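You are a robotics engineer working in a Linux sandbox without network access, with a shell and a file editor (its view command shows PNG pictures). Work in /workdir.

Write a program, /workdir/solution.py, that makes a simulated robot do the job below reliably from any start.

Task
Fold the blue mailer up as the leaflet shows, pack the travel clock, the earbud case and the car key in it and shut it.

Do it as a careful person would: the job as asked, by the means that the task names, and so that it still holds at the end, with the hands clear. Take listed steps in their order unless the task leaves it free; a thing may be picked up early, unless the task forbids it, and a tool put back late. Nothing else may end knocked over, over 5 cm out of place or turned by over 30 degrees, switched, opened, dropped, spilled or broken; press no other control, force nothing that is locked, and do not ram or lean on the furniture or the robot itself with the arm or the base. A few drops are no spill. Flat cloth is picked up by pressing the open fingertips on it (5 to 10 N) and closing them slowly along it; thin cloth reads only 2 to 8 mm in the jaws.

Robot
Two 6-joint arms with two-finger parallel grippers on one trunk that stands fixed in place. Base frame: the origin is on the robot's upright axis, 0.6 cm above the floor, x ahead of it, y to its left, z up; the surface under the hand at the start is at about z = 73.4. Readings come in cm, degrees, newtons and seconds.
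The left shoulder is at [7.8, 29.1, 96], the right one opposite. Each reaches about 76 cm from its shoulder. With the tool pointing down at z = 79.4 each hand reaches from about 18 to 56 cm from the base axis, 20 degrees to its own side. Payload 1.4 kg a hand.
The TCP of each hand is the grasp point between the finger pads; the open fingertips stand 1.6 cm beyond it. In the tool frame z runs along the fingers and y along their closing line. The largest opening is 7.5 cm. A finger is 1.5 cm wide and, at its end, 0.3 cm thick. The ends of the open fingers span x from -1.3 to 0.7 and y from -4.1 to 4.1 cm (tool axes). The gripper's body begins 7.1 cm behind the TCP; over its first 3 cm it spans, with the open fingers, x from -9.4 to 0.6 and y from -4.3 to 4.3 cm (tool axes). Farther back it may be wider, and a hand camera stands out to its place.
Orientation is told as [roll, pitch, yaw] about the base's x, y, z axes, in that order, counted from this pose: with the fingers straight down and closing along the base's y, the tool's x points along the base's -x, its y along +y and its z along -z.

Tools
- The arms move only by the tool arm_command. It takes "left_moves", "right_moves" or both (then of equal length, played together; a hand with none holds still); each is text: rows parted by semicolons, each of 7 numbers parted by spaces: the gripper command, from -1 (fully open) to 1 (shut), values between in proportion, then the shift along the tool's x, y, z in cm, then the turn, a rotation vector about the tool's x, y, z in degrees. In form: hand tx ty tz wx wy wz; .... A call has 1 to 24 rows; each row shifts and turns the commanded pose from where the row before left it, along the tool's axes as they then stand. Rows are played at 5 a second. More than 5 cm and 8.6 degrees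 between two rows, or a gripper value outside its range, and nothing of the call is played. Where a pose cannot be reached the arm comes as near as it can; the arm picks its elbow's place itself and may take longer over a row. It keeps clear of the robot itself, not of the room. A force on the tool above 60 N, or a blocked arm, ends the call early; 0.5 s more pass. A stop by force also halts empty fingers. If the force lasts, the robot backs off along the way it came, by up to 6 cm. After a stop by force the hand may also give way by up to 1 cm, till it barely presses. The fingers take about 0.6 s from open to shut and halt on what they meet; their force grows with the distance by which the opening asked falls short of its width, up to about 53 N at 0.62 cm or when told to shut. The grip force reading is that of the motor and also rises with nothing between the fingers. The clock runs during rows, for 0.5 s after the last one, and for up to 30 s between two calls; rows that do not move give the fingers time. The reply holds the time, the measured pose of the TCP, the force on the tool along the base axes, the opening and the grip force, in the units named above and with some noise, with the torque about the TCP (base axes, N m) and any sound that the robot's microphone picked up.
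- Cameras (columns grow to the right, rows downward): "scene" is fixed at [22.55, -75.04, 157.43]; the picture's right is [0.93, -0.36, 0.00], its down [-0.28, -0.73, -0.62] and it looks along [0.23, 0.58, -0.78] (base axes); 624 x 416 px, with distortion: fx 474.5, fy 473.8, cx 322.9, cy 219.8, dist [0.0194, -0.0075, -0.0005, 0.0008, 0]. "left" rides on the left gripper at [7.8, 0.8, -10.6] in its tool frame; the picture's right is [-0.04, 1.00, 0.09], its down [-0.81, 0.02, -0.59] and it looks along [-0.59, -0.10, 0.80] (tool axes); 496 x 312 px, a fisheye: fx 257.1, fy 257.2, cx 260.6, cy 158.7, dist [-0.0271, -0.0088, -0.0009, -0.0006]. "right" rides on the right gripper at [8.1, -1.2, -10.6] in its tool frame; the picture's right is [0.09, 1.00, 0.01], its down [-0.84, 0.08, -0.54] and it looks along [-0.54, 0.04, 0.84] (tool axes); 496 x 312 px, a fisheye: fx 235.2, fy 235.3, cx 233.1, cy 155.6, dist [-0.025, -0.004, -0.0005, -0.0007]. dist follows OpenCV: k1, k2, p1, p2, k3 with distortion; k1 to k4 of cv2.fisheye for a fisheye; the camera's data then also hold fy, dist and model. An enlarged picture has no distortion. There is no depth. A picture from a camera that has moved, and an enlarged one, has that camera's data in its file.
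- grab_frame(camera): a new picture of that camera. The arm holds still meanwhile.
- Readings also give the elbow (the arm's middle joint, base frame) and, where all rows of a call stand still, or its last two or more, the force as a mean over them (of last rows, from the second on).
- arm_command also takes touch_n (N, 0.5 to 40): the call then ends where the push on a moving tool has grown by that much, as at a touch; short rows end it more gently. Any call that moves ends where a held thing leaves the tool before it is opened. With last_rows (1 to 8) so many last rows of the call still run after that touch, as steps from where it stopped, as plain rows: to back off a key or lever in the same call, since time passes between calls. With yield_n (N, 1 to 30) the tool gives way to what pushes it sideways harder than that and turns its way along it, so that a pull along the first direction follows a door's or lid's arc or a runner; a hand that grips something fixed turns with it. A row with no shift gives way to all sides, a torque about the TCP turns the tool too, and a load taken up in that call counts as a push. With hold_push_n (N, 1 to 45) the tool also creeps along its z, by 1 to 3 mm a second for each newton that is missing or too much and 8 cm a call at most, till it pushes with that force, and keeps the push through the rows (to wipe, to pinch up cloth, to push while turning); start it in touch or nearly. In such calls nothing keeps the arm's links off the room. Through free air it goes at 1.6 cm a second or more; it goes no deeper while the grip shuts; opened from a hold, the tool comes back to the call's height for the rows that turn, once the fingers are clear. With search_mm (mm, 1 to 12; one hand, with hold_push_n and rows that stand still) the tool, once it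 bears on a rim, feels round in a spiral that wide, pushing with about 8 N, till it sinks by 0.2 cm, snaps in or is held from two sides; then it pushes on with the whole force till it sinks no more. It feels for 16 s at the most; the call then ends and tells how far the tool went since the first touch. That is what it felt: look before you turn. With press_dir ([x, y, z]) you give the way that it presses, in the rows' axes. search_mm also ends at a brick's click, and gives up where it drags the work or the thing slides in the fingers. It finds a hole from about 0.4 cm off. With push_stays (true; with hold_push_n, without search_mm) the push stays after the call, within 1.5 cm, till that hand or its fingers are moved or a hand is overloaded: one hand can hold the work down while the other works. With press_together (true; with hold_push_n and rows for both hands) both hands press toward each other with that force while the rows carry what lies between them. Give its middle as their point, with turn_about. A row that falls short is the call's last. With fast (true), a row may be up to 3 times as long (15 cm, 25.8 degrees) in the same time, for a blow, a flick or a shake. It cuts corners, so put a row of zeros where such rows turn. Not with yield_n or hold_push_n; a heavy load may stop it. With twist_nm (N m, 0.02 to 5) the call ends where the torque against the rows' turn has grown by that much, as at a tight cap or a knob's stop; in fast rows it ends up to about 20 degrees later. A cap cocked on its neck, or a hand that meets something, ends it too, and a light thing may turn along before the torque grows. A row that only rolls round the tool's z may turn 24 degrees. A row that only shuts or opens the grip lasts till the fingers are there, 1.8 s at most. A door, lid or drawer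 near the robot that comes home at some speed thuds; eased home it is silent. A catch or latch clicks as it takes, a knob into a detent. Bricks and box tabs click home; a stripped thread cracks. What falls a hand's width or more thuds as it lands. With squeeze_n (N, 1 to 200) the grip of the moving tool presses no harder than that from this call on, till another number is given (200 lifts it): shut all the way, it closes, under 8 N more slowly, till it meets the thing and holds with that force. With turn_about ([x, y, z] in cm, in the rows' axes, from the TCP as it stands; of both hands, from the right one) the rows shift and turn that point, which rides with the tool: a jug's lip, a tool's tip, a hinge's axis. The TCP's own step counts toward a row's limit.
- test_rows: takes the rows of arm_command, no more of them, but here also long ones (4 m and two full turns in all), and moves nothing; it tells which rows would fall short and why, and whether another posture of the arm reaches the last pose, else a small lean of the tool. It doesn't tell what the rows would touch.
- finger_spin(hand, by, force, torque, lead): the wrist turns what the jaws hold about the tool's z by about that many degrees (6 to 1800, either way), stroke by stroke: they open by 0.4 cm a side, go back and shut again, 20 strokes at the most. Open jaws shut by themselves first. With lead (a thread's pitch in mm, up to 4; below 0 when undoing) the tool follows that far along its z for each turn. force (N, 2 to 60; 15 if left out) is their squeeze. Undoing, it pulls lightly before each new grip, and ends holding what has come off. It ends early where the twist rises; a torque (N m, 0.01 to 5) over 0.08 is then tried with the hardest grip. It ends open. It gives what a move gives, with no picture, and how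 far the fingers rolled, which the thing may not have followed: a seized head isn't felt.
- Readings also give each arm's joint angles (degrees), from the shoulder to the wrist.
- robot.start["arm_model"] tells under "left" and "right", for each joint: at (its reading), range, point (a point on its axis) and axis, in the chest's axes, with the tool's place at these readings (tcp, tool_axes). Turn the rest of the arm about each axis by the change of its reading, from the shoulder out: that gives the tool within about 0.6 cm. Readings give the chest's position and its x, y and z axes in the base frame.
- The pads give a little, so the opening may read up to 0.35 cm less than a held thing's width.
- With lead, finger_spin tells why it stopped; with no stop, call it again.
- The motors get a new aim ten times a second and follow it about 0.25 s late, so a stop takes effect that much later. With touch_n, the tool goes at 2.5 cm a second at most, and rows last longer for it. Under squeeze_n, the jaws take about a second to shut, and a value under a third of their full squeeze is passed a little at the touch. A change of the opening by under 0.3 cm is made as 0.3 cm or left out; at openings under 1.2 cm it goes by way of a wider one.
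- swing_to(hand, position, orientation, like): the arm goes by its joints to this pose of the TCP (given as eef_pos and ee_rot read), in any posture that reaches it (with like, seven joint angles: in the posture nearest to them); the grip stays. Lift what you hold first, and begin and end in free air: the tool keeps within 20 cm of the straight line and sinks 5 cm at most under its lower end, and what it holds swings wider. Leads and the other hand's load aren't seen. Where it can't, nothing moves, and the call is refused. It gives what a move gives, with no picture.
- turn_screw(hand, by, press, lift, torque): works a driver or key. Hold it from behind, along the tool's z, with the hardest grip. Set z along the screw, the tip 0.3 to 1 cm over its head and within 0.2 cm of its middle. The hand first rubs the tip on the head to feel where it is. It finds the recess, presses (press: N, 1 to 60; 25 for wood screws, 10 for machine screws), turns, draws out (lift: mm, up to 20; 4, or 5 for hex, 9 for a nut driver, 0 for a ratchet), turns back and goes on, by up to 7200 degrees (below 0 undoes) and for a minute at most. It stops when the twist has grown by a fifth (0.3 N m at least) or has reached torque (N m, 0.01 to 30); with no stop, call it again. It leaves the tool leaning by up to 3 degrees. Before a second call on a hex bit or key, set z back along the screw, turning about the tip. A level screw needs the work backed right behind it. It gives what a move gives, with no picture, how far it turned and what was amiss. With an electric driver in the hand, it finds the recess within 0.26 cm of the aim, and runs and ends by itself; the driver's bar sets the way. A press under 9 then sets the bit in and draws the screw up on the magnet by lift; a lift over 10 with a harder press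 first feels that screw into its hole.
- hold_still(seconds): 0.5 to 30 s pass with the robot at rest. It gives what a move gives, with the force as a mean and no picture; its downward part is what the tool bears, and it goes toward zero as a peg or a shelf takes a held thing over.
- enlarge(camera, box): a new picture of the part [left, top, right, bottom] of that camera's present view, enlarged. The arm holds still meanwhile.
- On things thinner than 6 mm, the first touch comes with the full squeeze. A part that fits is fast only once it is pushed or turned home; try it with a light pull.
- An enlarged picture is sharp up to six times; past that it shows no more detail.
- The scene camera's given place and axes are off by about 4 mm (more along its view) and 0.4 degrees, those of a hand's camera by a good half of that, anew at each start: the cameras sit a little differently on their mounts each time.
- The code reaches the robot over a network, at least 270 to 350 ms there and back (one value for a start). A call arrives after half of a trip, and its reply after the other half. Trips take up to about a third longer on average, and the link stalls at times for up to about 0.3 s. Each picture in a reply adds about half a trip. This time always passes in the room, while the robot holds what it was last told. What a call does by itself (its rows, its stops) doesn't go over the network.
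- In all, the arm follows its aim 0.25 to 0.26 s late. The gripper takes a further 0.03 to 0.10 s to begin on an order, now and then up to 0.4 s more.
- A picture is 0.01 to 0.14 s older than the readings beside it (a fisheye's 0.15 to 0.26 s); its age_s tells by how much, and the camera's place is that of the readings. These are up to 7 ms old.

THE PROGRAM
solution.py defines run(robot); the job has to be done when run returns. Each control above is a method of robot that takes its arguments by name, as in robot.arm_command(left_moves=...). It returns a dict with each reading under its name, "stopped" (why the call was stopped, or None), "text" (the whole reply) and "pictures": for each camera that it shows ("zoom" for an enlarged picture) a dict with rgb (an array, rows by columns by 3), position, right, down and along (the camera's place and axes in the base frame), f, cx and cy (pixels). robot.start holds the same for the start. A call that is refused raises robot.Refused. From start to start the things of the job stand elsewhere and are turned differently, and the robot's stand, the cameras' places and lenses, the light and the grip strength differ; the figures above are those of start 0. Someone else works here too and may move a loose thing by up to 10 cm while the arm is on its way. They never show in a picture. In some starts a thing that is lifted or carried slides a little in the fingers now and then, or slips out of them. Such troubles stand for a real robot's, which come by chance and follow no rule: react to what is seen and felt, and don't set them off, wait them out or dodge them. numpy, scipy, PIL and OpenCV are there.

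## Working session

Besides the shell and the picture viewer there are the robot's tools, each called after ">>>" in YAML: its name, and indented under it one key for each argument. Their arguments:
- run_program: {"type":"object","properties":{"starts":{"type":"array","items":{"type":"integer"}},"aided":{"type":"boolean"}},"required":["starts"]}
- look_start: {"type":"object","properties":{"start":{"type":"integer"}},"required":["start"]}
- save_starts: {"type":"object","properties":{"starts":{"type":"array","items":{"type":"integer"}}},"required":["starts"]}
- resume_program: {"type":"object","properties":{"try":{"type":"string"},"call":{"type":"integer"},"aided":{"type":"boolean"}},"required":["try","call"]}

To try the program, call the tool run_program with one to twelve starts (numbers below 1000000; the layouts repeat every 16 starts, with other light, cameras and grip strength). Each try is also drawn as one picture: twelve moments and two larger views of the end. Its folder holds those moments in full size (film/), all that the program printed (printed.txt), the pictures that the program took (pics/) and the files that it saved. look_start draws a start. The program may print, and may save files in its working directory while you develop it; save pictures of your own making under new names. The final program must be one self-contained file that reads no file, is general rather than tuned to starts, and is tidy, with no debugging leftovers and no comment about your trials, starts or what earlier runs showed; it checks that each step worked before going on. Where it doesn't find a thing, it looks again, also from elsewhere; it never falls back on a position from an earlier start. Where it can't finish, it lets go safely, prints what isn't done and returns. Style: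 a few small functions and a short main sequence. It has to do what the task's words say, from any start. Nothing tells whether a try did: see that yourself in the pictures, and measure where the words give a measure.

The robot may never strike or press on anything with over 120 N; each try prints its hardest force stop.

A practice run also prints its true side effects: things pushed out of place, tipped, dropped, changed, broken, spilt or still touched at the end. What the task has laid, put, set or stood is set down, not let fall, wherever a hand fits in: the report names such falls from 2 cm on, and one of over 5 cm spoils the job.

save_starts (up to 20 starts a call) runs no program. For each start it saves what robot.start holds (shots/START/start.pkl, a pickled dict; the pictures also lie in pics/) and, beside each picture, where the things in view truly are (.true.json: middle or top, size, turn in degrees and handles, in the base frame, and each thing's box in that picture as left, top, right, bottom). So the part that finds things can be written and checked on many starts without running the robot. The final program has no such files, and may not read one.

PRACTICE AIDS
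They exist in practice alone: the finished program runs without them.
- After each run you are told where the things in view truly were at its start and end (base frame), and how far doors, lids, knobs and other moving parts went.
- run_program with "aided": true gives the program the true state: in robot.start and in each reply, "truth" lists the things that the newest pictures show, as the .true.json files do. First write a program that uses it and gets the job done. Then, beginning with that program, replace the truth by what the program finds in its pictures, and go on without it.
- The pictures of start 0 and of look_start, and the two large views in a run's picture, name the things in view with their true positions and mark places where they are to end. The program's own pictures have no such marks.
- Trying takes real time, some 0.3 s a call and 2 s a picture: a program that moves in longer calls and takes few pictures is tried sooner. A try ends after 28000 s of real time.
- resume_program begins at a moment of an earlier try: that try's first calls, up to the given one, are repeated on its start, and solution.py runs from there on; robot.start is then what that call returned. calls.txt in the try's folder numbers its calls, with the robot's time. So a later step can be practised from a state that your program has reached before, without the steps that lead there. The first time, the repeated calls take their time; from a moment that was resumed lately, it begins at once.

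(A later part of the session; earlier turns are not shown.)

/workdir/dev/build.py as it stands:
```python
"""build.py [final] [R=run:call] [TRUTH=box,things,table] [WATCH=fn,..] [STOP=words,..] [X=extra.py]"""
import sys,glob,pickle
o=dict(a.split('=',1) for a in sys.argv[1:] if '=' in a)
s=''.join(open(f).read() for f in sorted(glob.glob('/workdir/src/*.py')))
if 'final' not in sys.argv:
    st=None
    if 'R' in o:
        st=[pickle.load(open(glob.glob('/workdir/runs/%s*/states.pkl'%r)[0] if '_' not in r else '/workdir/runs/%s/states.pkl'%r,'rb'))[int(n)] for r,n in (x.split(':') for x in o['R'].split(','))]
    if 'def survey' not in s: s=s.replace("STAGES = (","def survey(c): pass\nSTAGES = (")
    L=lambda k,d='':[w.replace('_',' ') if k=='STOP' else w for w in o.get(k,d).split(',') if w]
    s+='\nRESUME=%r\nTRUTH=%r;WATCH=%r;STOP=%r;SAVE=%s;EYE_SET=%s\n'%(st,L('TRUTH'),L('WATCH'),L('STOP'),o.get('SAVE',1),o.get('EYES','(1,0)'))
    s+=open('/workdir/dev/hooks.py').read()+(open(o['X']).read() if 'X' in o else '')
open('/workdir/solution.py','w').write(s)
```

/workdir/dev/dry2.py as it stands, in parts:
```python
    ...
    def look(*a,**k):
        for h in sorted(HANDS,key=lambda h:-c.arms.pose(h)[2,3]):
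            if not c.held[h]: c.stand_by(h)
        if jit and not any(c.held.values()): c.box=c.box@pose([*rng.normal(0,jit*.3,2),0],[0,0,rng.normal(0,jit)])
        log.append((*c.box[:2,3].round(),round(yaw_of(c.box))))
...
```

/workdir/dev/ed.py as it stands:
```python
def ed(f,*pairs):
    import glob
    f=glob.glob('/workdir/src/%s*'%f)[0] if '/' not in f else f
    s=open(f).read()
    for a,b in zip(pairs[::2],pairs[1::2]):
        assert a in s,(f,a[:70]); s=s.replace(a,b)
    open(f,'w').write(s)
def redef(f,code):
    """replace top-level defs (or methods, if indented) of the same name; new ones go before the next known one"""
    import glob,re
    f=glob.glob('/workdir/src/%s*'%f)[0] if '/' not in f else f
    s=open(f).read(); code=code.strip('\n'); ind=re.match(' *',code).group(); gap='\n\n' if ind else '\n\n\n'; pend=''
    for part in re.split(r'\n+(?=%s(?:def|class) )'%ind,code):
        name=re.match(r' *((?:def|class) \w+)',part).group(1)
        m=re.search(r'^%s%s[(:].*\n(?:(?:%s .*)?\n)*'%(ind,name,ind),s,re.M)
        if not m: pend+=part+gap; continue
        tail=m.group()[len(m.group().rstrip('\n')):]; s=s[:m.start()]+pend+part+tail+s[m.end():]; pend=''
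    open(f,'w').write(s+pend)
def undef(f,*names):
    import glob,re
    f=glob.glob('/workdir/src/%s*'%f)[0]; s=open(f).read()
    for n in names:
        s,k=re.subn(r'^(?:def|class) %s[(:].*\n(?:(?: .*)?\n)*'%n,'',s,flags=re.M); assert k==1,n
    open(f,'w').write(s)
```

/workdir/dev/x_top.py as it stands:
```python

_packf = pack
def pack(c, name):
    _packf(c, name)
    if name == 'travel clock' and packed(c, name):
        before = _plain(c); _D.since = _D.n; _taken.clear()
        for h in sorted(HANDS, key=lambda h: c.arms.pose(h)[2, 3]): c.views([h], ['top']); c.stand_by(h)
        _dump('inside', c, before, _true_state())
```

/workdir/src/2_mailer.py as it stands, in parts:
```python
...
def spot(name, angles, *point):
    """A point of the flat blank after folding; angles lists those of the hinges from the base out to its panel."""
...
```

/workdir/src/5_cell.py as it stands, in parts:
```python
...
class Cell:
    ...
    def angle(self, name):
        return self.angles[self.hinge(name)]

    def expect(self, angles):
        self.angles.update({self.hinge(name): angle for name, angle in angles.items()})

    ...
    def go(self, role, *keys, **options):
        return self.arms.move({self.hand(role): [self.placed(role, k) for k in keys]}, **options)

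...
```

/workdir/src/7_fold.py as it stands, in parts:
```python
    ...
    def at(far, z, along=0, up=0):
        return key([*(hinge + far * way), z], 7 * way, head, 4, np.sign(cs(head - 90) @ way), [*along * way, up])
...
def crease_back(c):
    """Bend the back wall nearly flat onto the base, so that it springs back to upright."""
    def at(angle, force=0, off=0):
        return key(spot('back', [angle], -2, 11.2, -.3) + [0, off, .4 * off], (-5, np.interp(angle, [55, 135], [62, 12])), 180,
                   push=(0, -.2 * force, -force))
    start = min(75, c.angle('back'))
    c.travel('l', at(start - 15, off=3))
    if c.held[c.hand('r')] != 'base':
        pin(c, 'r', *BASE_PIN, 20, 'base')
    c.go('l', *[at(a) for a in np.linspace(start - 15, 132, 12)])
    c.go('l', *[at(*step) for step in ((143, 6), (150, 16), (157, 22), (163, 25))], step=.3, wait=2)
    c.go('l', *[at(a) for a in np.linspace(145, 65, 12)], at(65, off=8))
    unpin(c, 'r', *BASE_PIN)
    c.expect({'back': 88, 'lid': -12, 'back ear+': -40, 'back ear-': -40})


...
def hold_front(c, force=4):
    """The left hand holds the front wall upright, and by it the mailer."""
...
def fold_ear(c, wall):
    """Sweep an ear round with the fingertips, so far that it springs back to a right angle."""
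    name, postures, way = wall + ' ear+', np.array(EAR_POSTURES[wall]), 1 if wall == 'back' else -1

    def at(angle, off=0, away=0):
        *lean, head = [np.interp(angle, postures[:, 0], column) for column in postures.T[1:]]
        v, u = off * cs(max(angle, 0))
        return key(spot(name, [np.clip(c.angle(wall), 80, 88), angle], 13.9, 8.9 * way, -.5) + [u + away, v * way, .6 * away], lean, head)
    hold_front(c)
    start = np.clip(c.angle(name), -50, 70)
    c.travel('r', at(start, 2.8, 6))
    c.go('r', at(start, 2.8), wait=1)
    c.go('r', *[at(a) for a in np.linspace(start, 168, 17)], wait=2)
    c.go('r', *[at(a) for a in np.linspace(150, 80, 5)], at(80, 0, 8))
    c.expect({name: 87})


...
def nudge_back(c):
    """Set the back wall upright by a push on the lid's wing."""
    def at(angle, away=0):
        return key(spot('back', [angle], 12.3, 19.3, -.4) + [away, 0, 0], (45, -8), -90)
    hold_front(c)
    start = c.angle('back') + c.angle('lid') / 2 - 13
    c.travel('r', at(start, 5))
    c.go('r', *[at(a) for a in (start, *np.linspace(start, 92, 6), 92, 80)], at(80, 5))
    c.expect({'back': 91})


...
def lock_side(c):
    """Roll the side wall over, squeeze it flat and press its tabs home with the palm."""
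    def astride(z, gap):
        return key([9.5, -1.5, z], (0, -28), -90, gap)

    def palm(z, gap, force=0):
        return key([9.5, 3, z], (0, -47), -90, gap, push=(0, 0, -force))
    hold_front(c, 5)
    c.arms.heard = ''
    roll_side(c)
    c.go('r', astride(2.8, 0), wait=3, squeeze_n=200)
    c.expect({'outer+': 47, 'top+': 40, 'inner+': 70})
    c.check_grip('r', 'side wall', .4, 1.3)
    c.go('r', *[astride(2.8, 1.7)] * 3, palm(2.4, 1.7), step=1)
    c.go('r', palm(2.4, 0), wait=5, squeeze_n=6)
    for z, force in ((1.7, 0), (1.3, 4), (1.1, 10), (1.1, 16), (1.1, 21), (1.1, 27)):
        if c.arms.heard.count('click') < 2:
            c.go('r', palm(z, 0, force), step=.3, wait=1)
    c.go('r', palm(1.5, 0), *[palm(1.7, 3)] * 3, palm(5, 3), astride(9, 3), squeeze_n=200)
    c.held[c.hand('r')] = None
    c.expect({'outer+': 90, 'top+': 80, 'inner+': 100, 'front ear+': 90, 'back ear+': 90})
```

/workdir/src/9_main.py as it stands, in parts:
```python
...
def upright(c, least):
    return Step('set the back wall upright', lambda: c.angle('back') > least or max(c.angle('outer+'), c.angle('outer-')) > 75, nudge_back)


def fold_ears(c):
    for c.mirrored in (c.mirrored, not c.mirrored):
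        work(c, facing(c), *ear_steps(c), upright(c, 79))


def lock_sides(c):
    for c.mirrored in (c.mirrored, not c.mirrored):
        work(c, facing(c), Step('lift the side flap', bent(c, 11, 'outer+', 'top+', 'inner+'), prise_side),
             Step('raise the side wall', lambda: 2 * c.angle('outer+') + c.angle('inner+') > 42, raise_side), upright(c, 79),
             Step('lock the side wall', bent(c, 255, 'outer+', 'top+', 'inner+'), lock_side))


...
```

>>> resume_program:
  try: "075_start10"
  call: 340
  aided: true

```text
start 10: the program ran to its end; ended at 1146 s after 279 calls; force stops 1, the hardest at 60 N; side effects: lp box front is still touched; picture: runs/076_start10/film.png
truly, at the start (base frame, cm): blue mailer middle [33.4, -5.0, 73.8], turned -154.0 degrees; travel clock middle [43.1, 26.6, 74.6], turned -70.0 degrees; blue mailer inside top [33.6, -5.3, 73.9], turned -154.0 degrees; earbud case middle [24.6, -55.1, 74.6], turned -145.0 degrees; car key middle [26.9, 30.9, 74.5], turned -154.0 degrees; blue mailer front wall middle [29.4, 3.1, 73.8], turned to 0.0 degrees (shut 90.0, open 0.0); blue mailer left front ear middle [40.3, 8.4, 73.8], turned to -0.0 degrees (shut 90.0, open 0.0); blue mailer left outer wall middle [45.1, 0.8, 73.8], turned to -0.0 degrees (shut 90.0, open 0.0); blue mailer left wall top middle [48.2, 2.3, 73.8], turned to 0.0 degrees (shut 90.0, open 0.0); blue mailer right front ear middle [18.6, -2.4, 73.8], turned to -0.0 degrees (shut 90.0, open 0.0); blue mailer right back ear middle [26.5, -18.4, 73.8], turned to 0.0 degrees (shut 90.0, open 0.0); blue mailer left inner wall middle [51.3, 3.9, 73.8], turned to 0.0 degrees (shut 90.0, open 0.0); blue mailer right lid wing middle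 [31.5, -26.0, 73.8], turned to 0.0 degrees (shut 90.0, open 0.0); blue mailer right outer wall middle [21.8, -10.8, 73.8], turned to -0.0 degrees (shut 90.0, open 0.0); blue mailer back wall middle [37.5, -13.1, 73.8], turned to -0.0 degrees (shut 90.0, open 0.0); blue mailer right wall top middle [18.7, -12.3, 73.8], turned to -0.0 degrees (shut 90.0, open 0.0)
truly, at the end (base frame, cm): blue mailer middle [40.5, -0.1, 73.8], turned -90.0 degrees; travel clock middle [41.6, 36.1, 74.6], turned 9.0 degrees; blue mailer inside top [40.9, -0.1, 73.9], turned -90.0 degrees; earbud case middle [24.6, -55.1, 74.6], turned -145.0 degrees; car key middle [26.9, 30.9, 74.5], turned -154.0 degrees; blue mailer front wall middle [34.5, -0.1, 76.9], turned to 89.1 degrees (shut 90.0, open 0.0); blue mailer left inner wall middle [40.5, 9.0, 77.0], turned to 89.7 degrees (shut 90.0, open 0.0); blue mailer left outer wall middle [40.5, 9.8, 77.0], turned to 89.6 degrees (shut 90.0, open 0.0); blue mailer left wall top middle [40.5, 9.4, 80.1], turned to 89.6 degrees (shut 90.0, open 0.0); blue mailer left back ear middle [43.8, 9.4, 76.8], turned to 89.5 degrees (shut 90.0, open 0.0); blue mailer back wall middle [46.4, -0.1, 76.9], turned to 89.2 degrees (shut 90.0, open 0.0); blue mailer right front ear middle [37.2, -9.6, 76.8], turned to 89.5 degrees (shut 90.0, open 0.0); blue mailer left lid wing middle [47.7, 10.9, 85.8], turned to -0.0 degrees (shut 90.0, open 0.0); blue mailer right inner wall middle [40.5, -9.2, 77.1], turned to 99.1 degrees (shut 90.0, open 0.0); blue mailer lid middle [47.7, -0.1, 85.7], turned to -11.6 degrees (shut 90.0, open 0.0); blue mailer right wall top middle [40.5, -9.6, 80.1], turned to 80.2 degrees (shut 90.0, open 0.0)
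truly, parts that move: blue mailer front wall turns from 90 (shut) to 0 (open) degrees: 0 at the start, 0 to 90.5 on the way, 89.1 at the end; blue mailer left front ear turns from 90 (shut) to 0 (open) degrees: -0 at the start, -0 to 152.2 on the way, 89.5 at the end; blue mailer left outer wall turns from 90 (shut) to 0 (open) degrees: -0 at the start, -0 to 90.5 on the way, 89.6 at the end; blue mailer left wall top turns from 90 (shut) to 0 (open) degrees: 0 at the start, -1.7 to 91.1 on the way, 89.6 at the end; blue mailer right front ear turns from 90 (shut) to 0 (open) degrees: -0 at the start, -0.1 to 168.8 on the way, 89.5 at the end; blue mailer right back ear turns from 90 (shut) to 0 (open) degrees: 0 at the start, -78.4 to 159.6 on the way, 89.5 at the end; blue mailer left inner wall turns from 90 (shut) to 0 (open) degrees: 0 at the start, 0 to 124.6 on the way, 89.7 at the end; blue mailer right lid wing turns from 90 (shut) to 0 (open) degrees: 0 at the start, -0.4 to 1.4 on the way, -0.4 at the end
dev stop
```

```bash
cd /workdir; cut -c1-150 runs/076_start10/log.txt; grep -E "roll_side|lock_side|STEP lock" runs/076_start10/detail.txt | sed 's/  */ /g; s/lag \[[^]]*\]//' | cut -c1-170
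```

```text
fold back ear   #355 (39.7 -0.2 -91) B=68 be+=86
fold front ear   #371 (39.7 -0.1 -91) fe+=91
set back wall upright   #382 (39.7 -0.1 -91) B=87 lid=-10 ERR [-0.   0.3 -0.4]
lift side flap~   #393 (39.7 -0.2 -92) F=48
lift side flap~   #404 (39.9 -0.2 -92) B=82 F=90
lift side flap~   #418 (39.9 -0.2 -92) 
raise side wall~   #432 (40.2 0.0 -91) B=79 fe-=84 i-=19 o-=38
lock side wall~   #449 (40.2 -0.1 -91) i-=62 o-=50 t-=29
lock side wall~   #482 (41.5 -0.3 -93) B=82 F=87 i-=72 t-=38
   !! #501 stopped in row 10 (left hand): the force on the tool passed its limit at 60 N (the readings are from []
To lock the side wall: stopped in row 10 (left hand): the force on the tool passed its limit at 60 N (the readings are from after the stop); the comma
lock side wall~   #510 (41.0 -0.0 -92) 
   !! #515 stopped in row 14 (left hand): the held thing left the tool; the commanded pose is now the measured  []
lock side wall~   #544 (41.6 -0.4 -93) B=88 be-=90 fe-=90 i-=90 o-=90 t-=90
lift side flap   #554 (41.9 -0.2 -92) 
lift side flap   #566 (40.0 0.0 -90) 
lift side flap   #580 (40.1 0.0 -90) 
raise side wall   #594 (40.1 -0.2 -90) i+=25
   !! #609  ['heard: click, click']
lock side wall   #619 (40.1 0.0 -90) be+=90 i+=99 o+=90 t+=80
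dev stop
STEP lock side wall~
#436 roll_side r tip [11.3 -1.2 8.7]  F [-2.2, 1.0, 1.9] gap 4.49 | [ 0. -0.1 0. -0.1] t0 be-=89 fe-=90 i-=27 o-=89 t-=6
#438 roll_side r tip [ 7.9 -1.1 4.1]  F [-1.3, 1.2, 2.2] gap 4.49 | [ 0. -0.1 0. -0.1] t0 be-=93 fe-=90 i-=79 o-=90 t-=56
#440 roll_side r tip [ 9.4 -1. 3.9]  F [-7.2, 1.5, 22.7] gap 1.47 | [ 0. -0.1 0. -0.1] t0 be-=90 fe-=90 i-=118 o-=90 t-=49
#442 lock_side r tip [ 9.6 -1.5 10. ]  F [-0.7, 0.0, -1.0] gap 3.98 | [ 0. -0.1 0. -0.1] t0 fe-=86 i-=62 o-=50 t-=29
STEP lock side wall~
#453 roll_side r tip [ 8. -1.7 5.7]  F [-0.1, 1.2, 0.0] gap 5.04 | [-0.1 -0.1 0. -0.1] t0 B=77 be-=90 fe-=90 i-=69 o-=89 t-=32
#455 roll_side r tip [ 9.6 -1.4 3.7]  F [-10.0, 1.4, 27.2] gap 1.61 | [-0.1 -0.1 0. -0.2] t0 be-=90 fe-=90 i-=118 o-=90 t-=46
#457 lock_side r tip [ 9.8 -1.3 3.7]  F [-9.5, 4.2, 27.8] gap 0.9 | [-0.1 -0.1 0. -0.2] t0 be-=90 fe-=90 i-=124 o-=90 t-=54
#459 lock_side r tip [9.3 1.9 1.8]  F [-5.1, 0.1, 2.1] gap 1.68 | [ 0.1 1.2 0. -1.5] t0 be-=90 F=87 fe-=90 i-=122 o-=90 t-=49
#461 lock_side r tip [9.5 2. 1.9]  F [-1.2, -0.6, -0.9] gap 1.17 | [ 0.1 1.2 0. -1.7] t0 B=81 be-=90 F=87 fe-=90 i-=122 o-=90 t-=54
#463 lock_side r tip [9.7 2.1 1.6]  F [-13.9, 2.0, 17.9] gap 0.92 | [ 0.1 1.2 0. -1.8] t0 B=82 be-=90 F=86 fe-=90 i-=120 o-=90 t-=60
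#465 lock_side r tip [9.8 2.1 1.2]  F [-17.9, 4.1, 32.9] gap 0.92 | [ 0.1 1.3 0. -2. ] t0 B=82 be-=90 F=86 fe-=90 i-=118 o-=90 t-=61
#467 lock_side r tip [9.8 1.9 0.8]  F [-13.7, 1.7, 35.2] gap 0.92 | [ 0.2 1.4 0. -2.2] t0 B=82 be-=90 F=86 fe-=90 i-=118 o-=90 t-=62
#469 lock_side r tip [10.1 1.6 0.5]  F [-14.6, 3.2, 44.7] gap 0.92 | [ 0.2 1.4 0. -2.4] t0 B=82 be-=90 F=86 fe-=90 i-=116 o-=90 t-=64
#471 lock_side r tip [10.1 1.6 0.3]  F [-12.3, 2.0, 45.6] gap 0.92 | [ 0.2 1.5 0. -2.1] t0 B=83 be-=90 F=86 fe-=90 i-=115 o-=90 t-=65
#473 lock_side r tip [10.2 1.5 0.1]  F [-11.6, -0.8, 52.0] gap 0.92 | [ 0.2 1.5 0. -2.3] t0 B=83 be-=90 F=86 fe-=90 i-=113 o-=90 t-=67
#475 lock_side r tip [ 9.6 -1.5 9. ]  F [-1.0, 0.0, 0.5] gap 3.04 | [ 0. 1.2 0. -1.2] t0 be-=81 F=86 i-=72 t-=38
STEP lock side wall~
#486 roll_side r tip [ 8.3 -1.8 5.5]  F [-1.2, 1.6, 0.7] gap 5.04 | [-0.1 -0.1 0. -0.1] t0 be-=88 fe-=89 o-=84
#488 roll_side r tip [ 9.6 -1.4 3.2]  F [-3.3, 1.0, 9.8] gap 0.97 | [-0.1 -0.1 0. -0.1] t0 B=80 be-=90 fe-=90 i-=124 o-=90 t-=54
#490 lock_side r tip [ 9.7 -1.3 3.1]  F [-2.6, -0.2, 7.9] gap 0.83 | [-0.1 -0.1 0. -0.1] t0 be-=90 fe-=90 i-=123 o-=90 t-=56
#492 lock_side r tip [9.4 2.2 2. ]  F [-2.8, -0.5, 2.0] gap 1.73 | [-0.1 -0.1 0. -0.1] t0 be-=90 fe-=90 i-=118 o-=90 t-=52
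#494 lock_side r tip [9.7 2.4 2.1]  F [-2.1, 0.7, 0.3] gap 0.97 | [-0. -0.1 0. -0.1] t0 be-=90 fe-=90 i-=120 o-=90 t-=59
#496 lock_side r tip [9.8 2.5 1.8]  F [-14.3, 5.8, 26.1] gap 0.85 | [-0. -0.1 0. -0.4] t0 be-=90 fe-=90 i-=117 o-=90 t-=63
#498 lock_side r tip [9.9 2.2 1.2]  F [-11.7, 3.2, 38.9] gap 0.85 | [ 0. -0.1 0. -0.4] t0 be-=90 fe-=90 i-=116 o-=90 t-=63
#500 lock_side r tip [9.9 2. 1. ]  F [-13.6, 5.1, 46.2] gap 0.85 | [ 0. -0.1 0. -0.4] t0 be-=90 fe-=90 i-=116 o-=90 t-=64
#502 lock_side r tip [9.7 2.4 1.7]  F [-5.1, 2.8, 25.9] gap 0.85 | [ 0. -0.1 0. -0.4] t0 be-=90 fe-=90 i-=115 o-=90 t-=65
STEP lock side wall~
#514 roll_side r tip [ 7.9 -1.8 5.7]  F [-0.2, 1.3, 0.0] gap 5.04 | [-0. 0.2 0. -0.2] t0 B=80 be-=89 fe-=90 o-=90
#517 roll_side r tip [ 9.5 -1.3 3.1]  F [0.7, -0.8, 2.5] gap 1.15 | [-0. 0.2 0. -0.2] t0 be-=90 fe-=90 i-=121 o-=90 t-=54
#519 lock_side r tip [ 9.6 -1.2 3. ]  F [-3.4, 1.4, 4.3] gap 0.83 | [-0. 0.2 0. -0.2] t0 be-=90 fe-=90 i-=123 o-=90 t-=57
#521 lock_side r tip [9.3 2.6 2.1]  F [-2.4, 0.7, 3.1] gap 1.73 | [ 0. 0.9 0. -0.8] t0 be-=90 F=85 fe-=90 i-=117 o-=90 t-=54
#523 lock_side r tip [9.6 2.6 2.1]  F [-2.1, 0.4, 1.7] gap 0.92 | [ 0.1 0.9 0. -0.9] t0 be-=90 F=85 fe-=90 i-=120 o-=90 t-=60
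#525 lock_side r tip [9.5 2.7 1.9]  F [-9.3, 3.0, 18.5] gap 0.92 | [ 0.2 1. 0. -0.9] t0 be-=90 F=85 fe-=90 i-=118 o-=90 t-=62
#527 lock_side r tip [9.7 2.7 1.5]  F [-13.0, 2.1, 30.9] gap 0.92 | [ 0.2 1.1 0. -1.2] t0 be-=90 F=85 fe-=90 i-=110 o-=90 t-=70
#529 lock_side r tip [9.7 2.6 1.1]  F [-13.7, 2.9, 34.0] gap 0.94 | [ 0.3 1.1 0. -1.3] t0 be-=90 F=85 fe-=90 i-=100 o-=90 t-=80
#531 lock_side r tip [9.9 2.2 0.6]  F [-7.7, 1.5, 39.6] gap 0.94 | [ 0.3 1.2 0. -1.6] t0 B=88 be-=90 F=85 fe-=90 i-=91 o-=90 t-=89
#533 lock_side r tip [9.9 2.2 0.5]  F [-5.2, 1.2, 40.9] gap 0.94 | [ 0.3 1.2 0. -1.4] t0 B=88 be-=90 F=85 fe-=90 i-=89 o-=90 t-=91
#535 lock_side r tip [10. 2.1 0.3]  F [-8.2, 1.0, 54.9] gap 0.94 | [ 0.3 1.2 0.1 -1.9] t0 B=88 be-=90 F=85 fe-=90 i-=89 o-=90 t-=91
#537 lock_side r tip [ 9.4 -1.3 8.6]  F [0.7, -0.2, -1.4] gap 2.97 | [ 0.2 0.8 0. -1.4] t0 be-=90 fe-=90 i-=90 o-=90 t-=90
STEP lock side wall
#598 roll_side r tip [11.1 -1.3 8.7]  F [-1.1, -0.6, 2.0] gap 4.53 | [-0.1 -0.1 0. 0.9] t0 be+=89 F=89 i+=38 o+=86 t+=7
#600 roll_side r tip [ 7.9 -1.3 4. ]  F [0.4, -0.6, 1.1] gap 4.55 | [-0.1 -0.1 0. 0.9] t0 be+=89 F=89 i+=52 o+=88 t+=83
#602 roll_side r tip [ 9.4 -1.3 3.4]  F [-2.0, 1.1, 11.1] gap 1.29 | [-0.1 -0.1 0. 0.9] t0 be+=90 F=89 i+=102 o+=90 t+=71
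#604 lock_side r tip [ 9.6 -1.2 3.4]  F [-2.8, -1.5, 9.8] gap 0.87 | [-0.1 -0. 0. 0.6] t0 be+=90 F=89 fe+=90 i+=104 o+=90 t+=76
#606 lock_side r tip [9.6 3. 2.5]  F [0.5, 0.2, 0.5] gap 1.68 | [-0.1 -0. 0. 0.6] t0 be+=90 F=89 fe+=90 i+=103 o+=90 t+=76
#608 lock_side r tip [9.5 3.1 2.5]  F [0.6, 1.2, 1.3] gap 0.92 | [-0.1 -0. 0. 0.6] t0 be+=90 F=89 fe+=90 i+=103 o+=90 t+=77
#610 lock_side r tip [9.6 3.2 2.3]  F [-9.8, -1.6, 16.1] gap 0.94 | [-0.1 -0. 0. 0.6] t0 be+=90 F=89 fe+=90 i+=100 o+=90 t+=80
#612 lock_side r tip [ 9.4 -1.5 9. ]  F [0.4, 0.6, -0.6] gap 3.01 | [-0.1 -0. 0. 0.6] t0 be+=90 F=89 fe+=90 i+=99 o+=90 t+=80
```

```bash
cd /workdir/dev; python3 - <<'E'
from ed import *
ed('7_',"np.linspace(start, 168, 17)","np.linspace(start, 169 + 3 * way, 17)","c.expect({name: 87})","c.expect({name: 89})",
 "spot('back', [angle], -2, 11.2, -.3)","spot('back', [angle], -2, 11.5, -.3)",
 "    c.go('l', *[at(*step) for step in ((143, 6), (150, 16), (157, 22), (163, 25))], step=.3, wait=2)\n",
 "    c.go('l', *[at(*step) for step in ((143, 6), (150, 16), (157, 22), (163, 25))], step=.3, wait=2)\n    c.go('l', at(168, 30), step=.3, wait=2)\n    c.go('l', at(172, 35), step=.3, wait=2)\n",
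 "    hold_front(c, 5)\n    c.arms.heard = ''","    if c.angle('outer-') < 80:\n        nudge_back(c)\n        c.look()\n    hold_front(c, 5)\n    c.arms.heard = ''",
 ", (1.1, 21), (1.1, 27))",", (1.1, 21))","c.expect({'back': 91})","c.expect({'back': 89})")
undef('9_','upright')
ed('9_',", upright(c, 79))",")"," upright(c, 79),","")
E
OMP_NUM_THREADS=1 python3 dry2.py 13 && python3 build.py WATCH=crease_back,unpin,roll_side X=x_top.py
```

```text
13 calls,rows [392, 3067] 7s {'put_aside': 2, 'shove': 4, 'face_robot': 1} {'raise_back': [3.1, 3.9, 4.0]}
```

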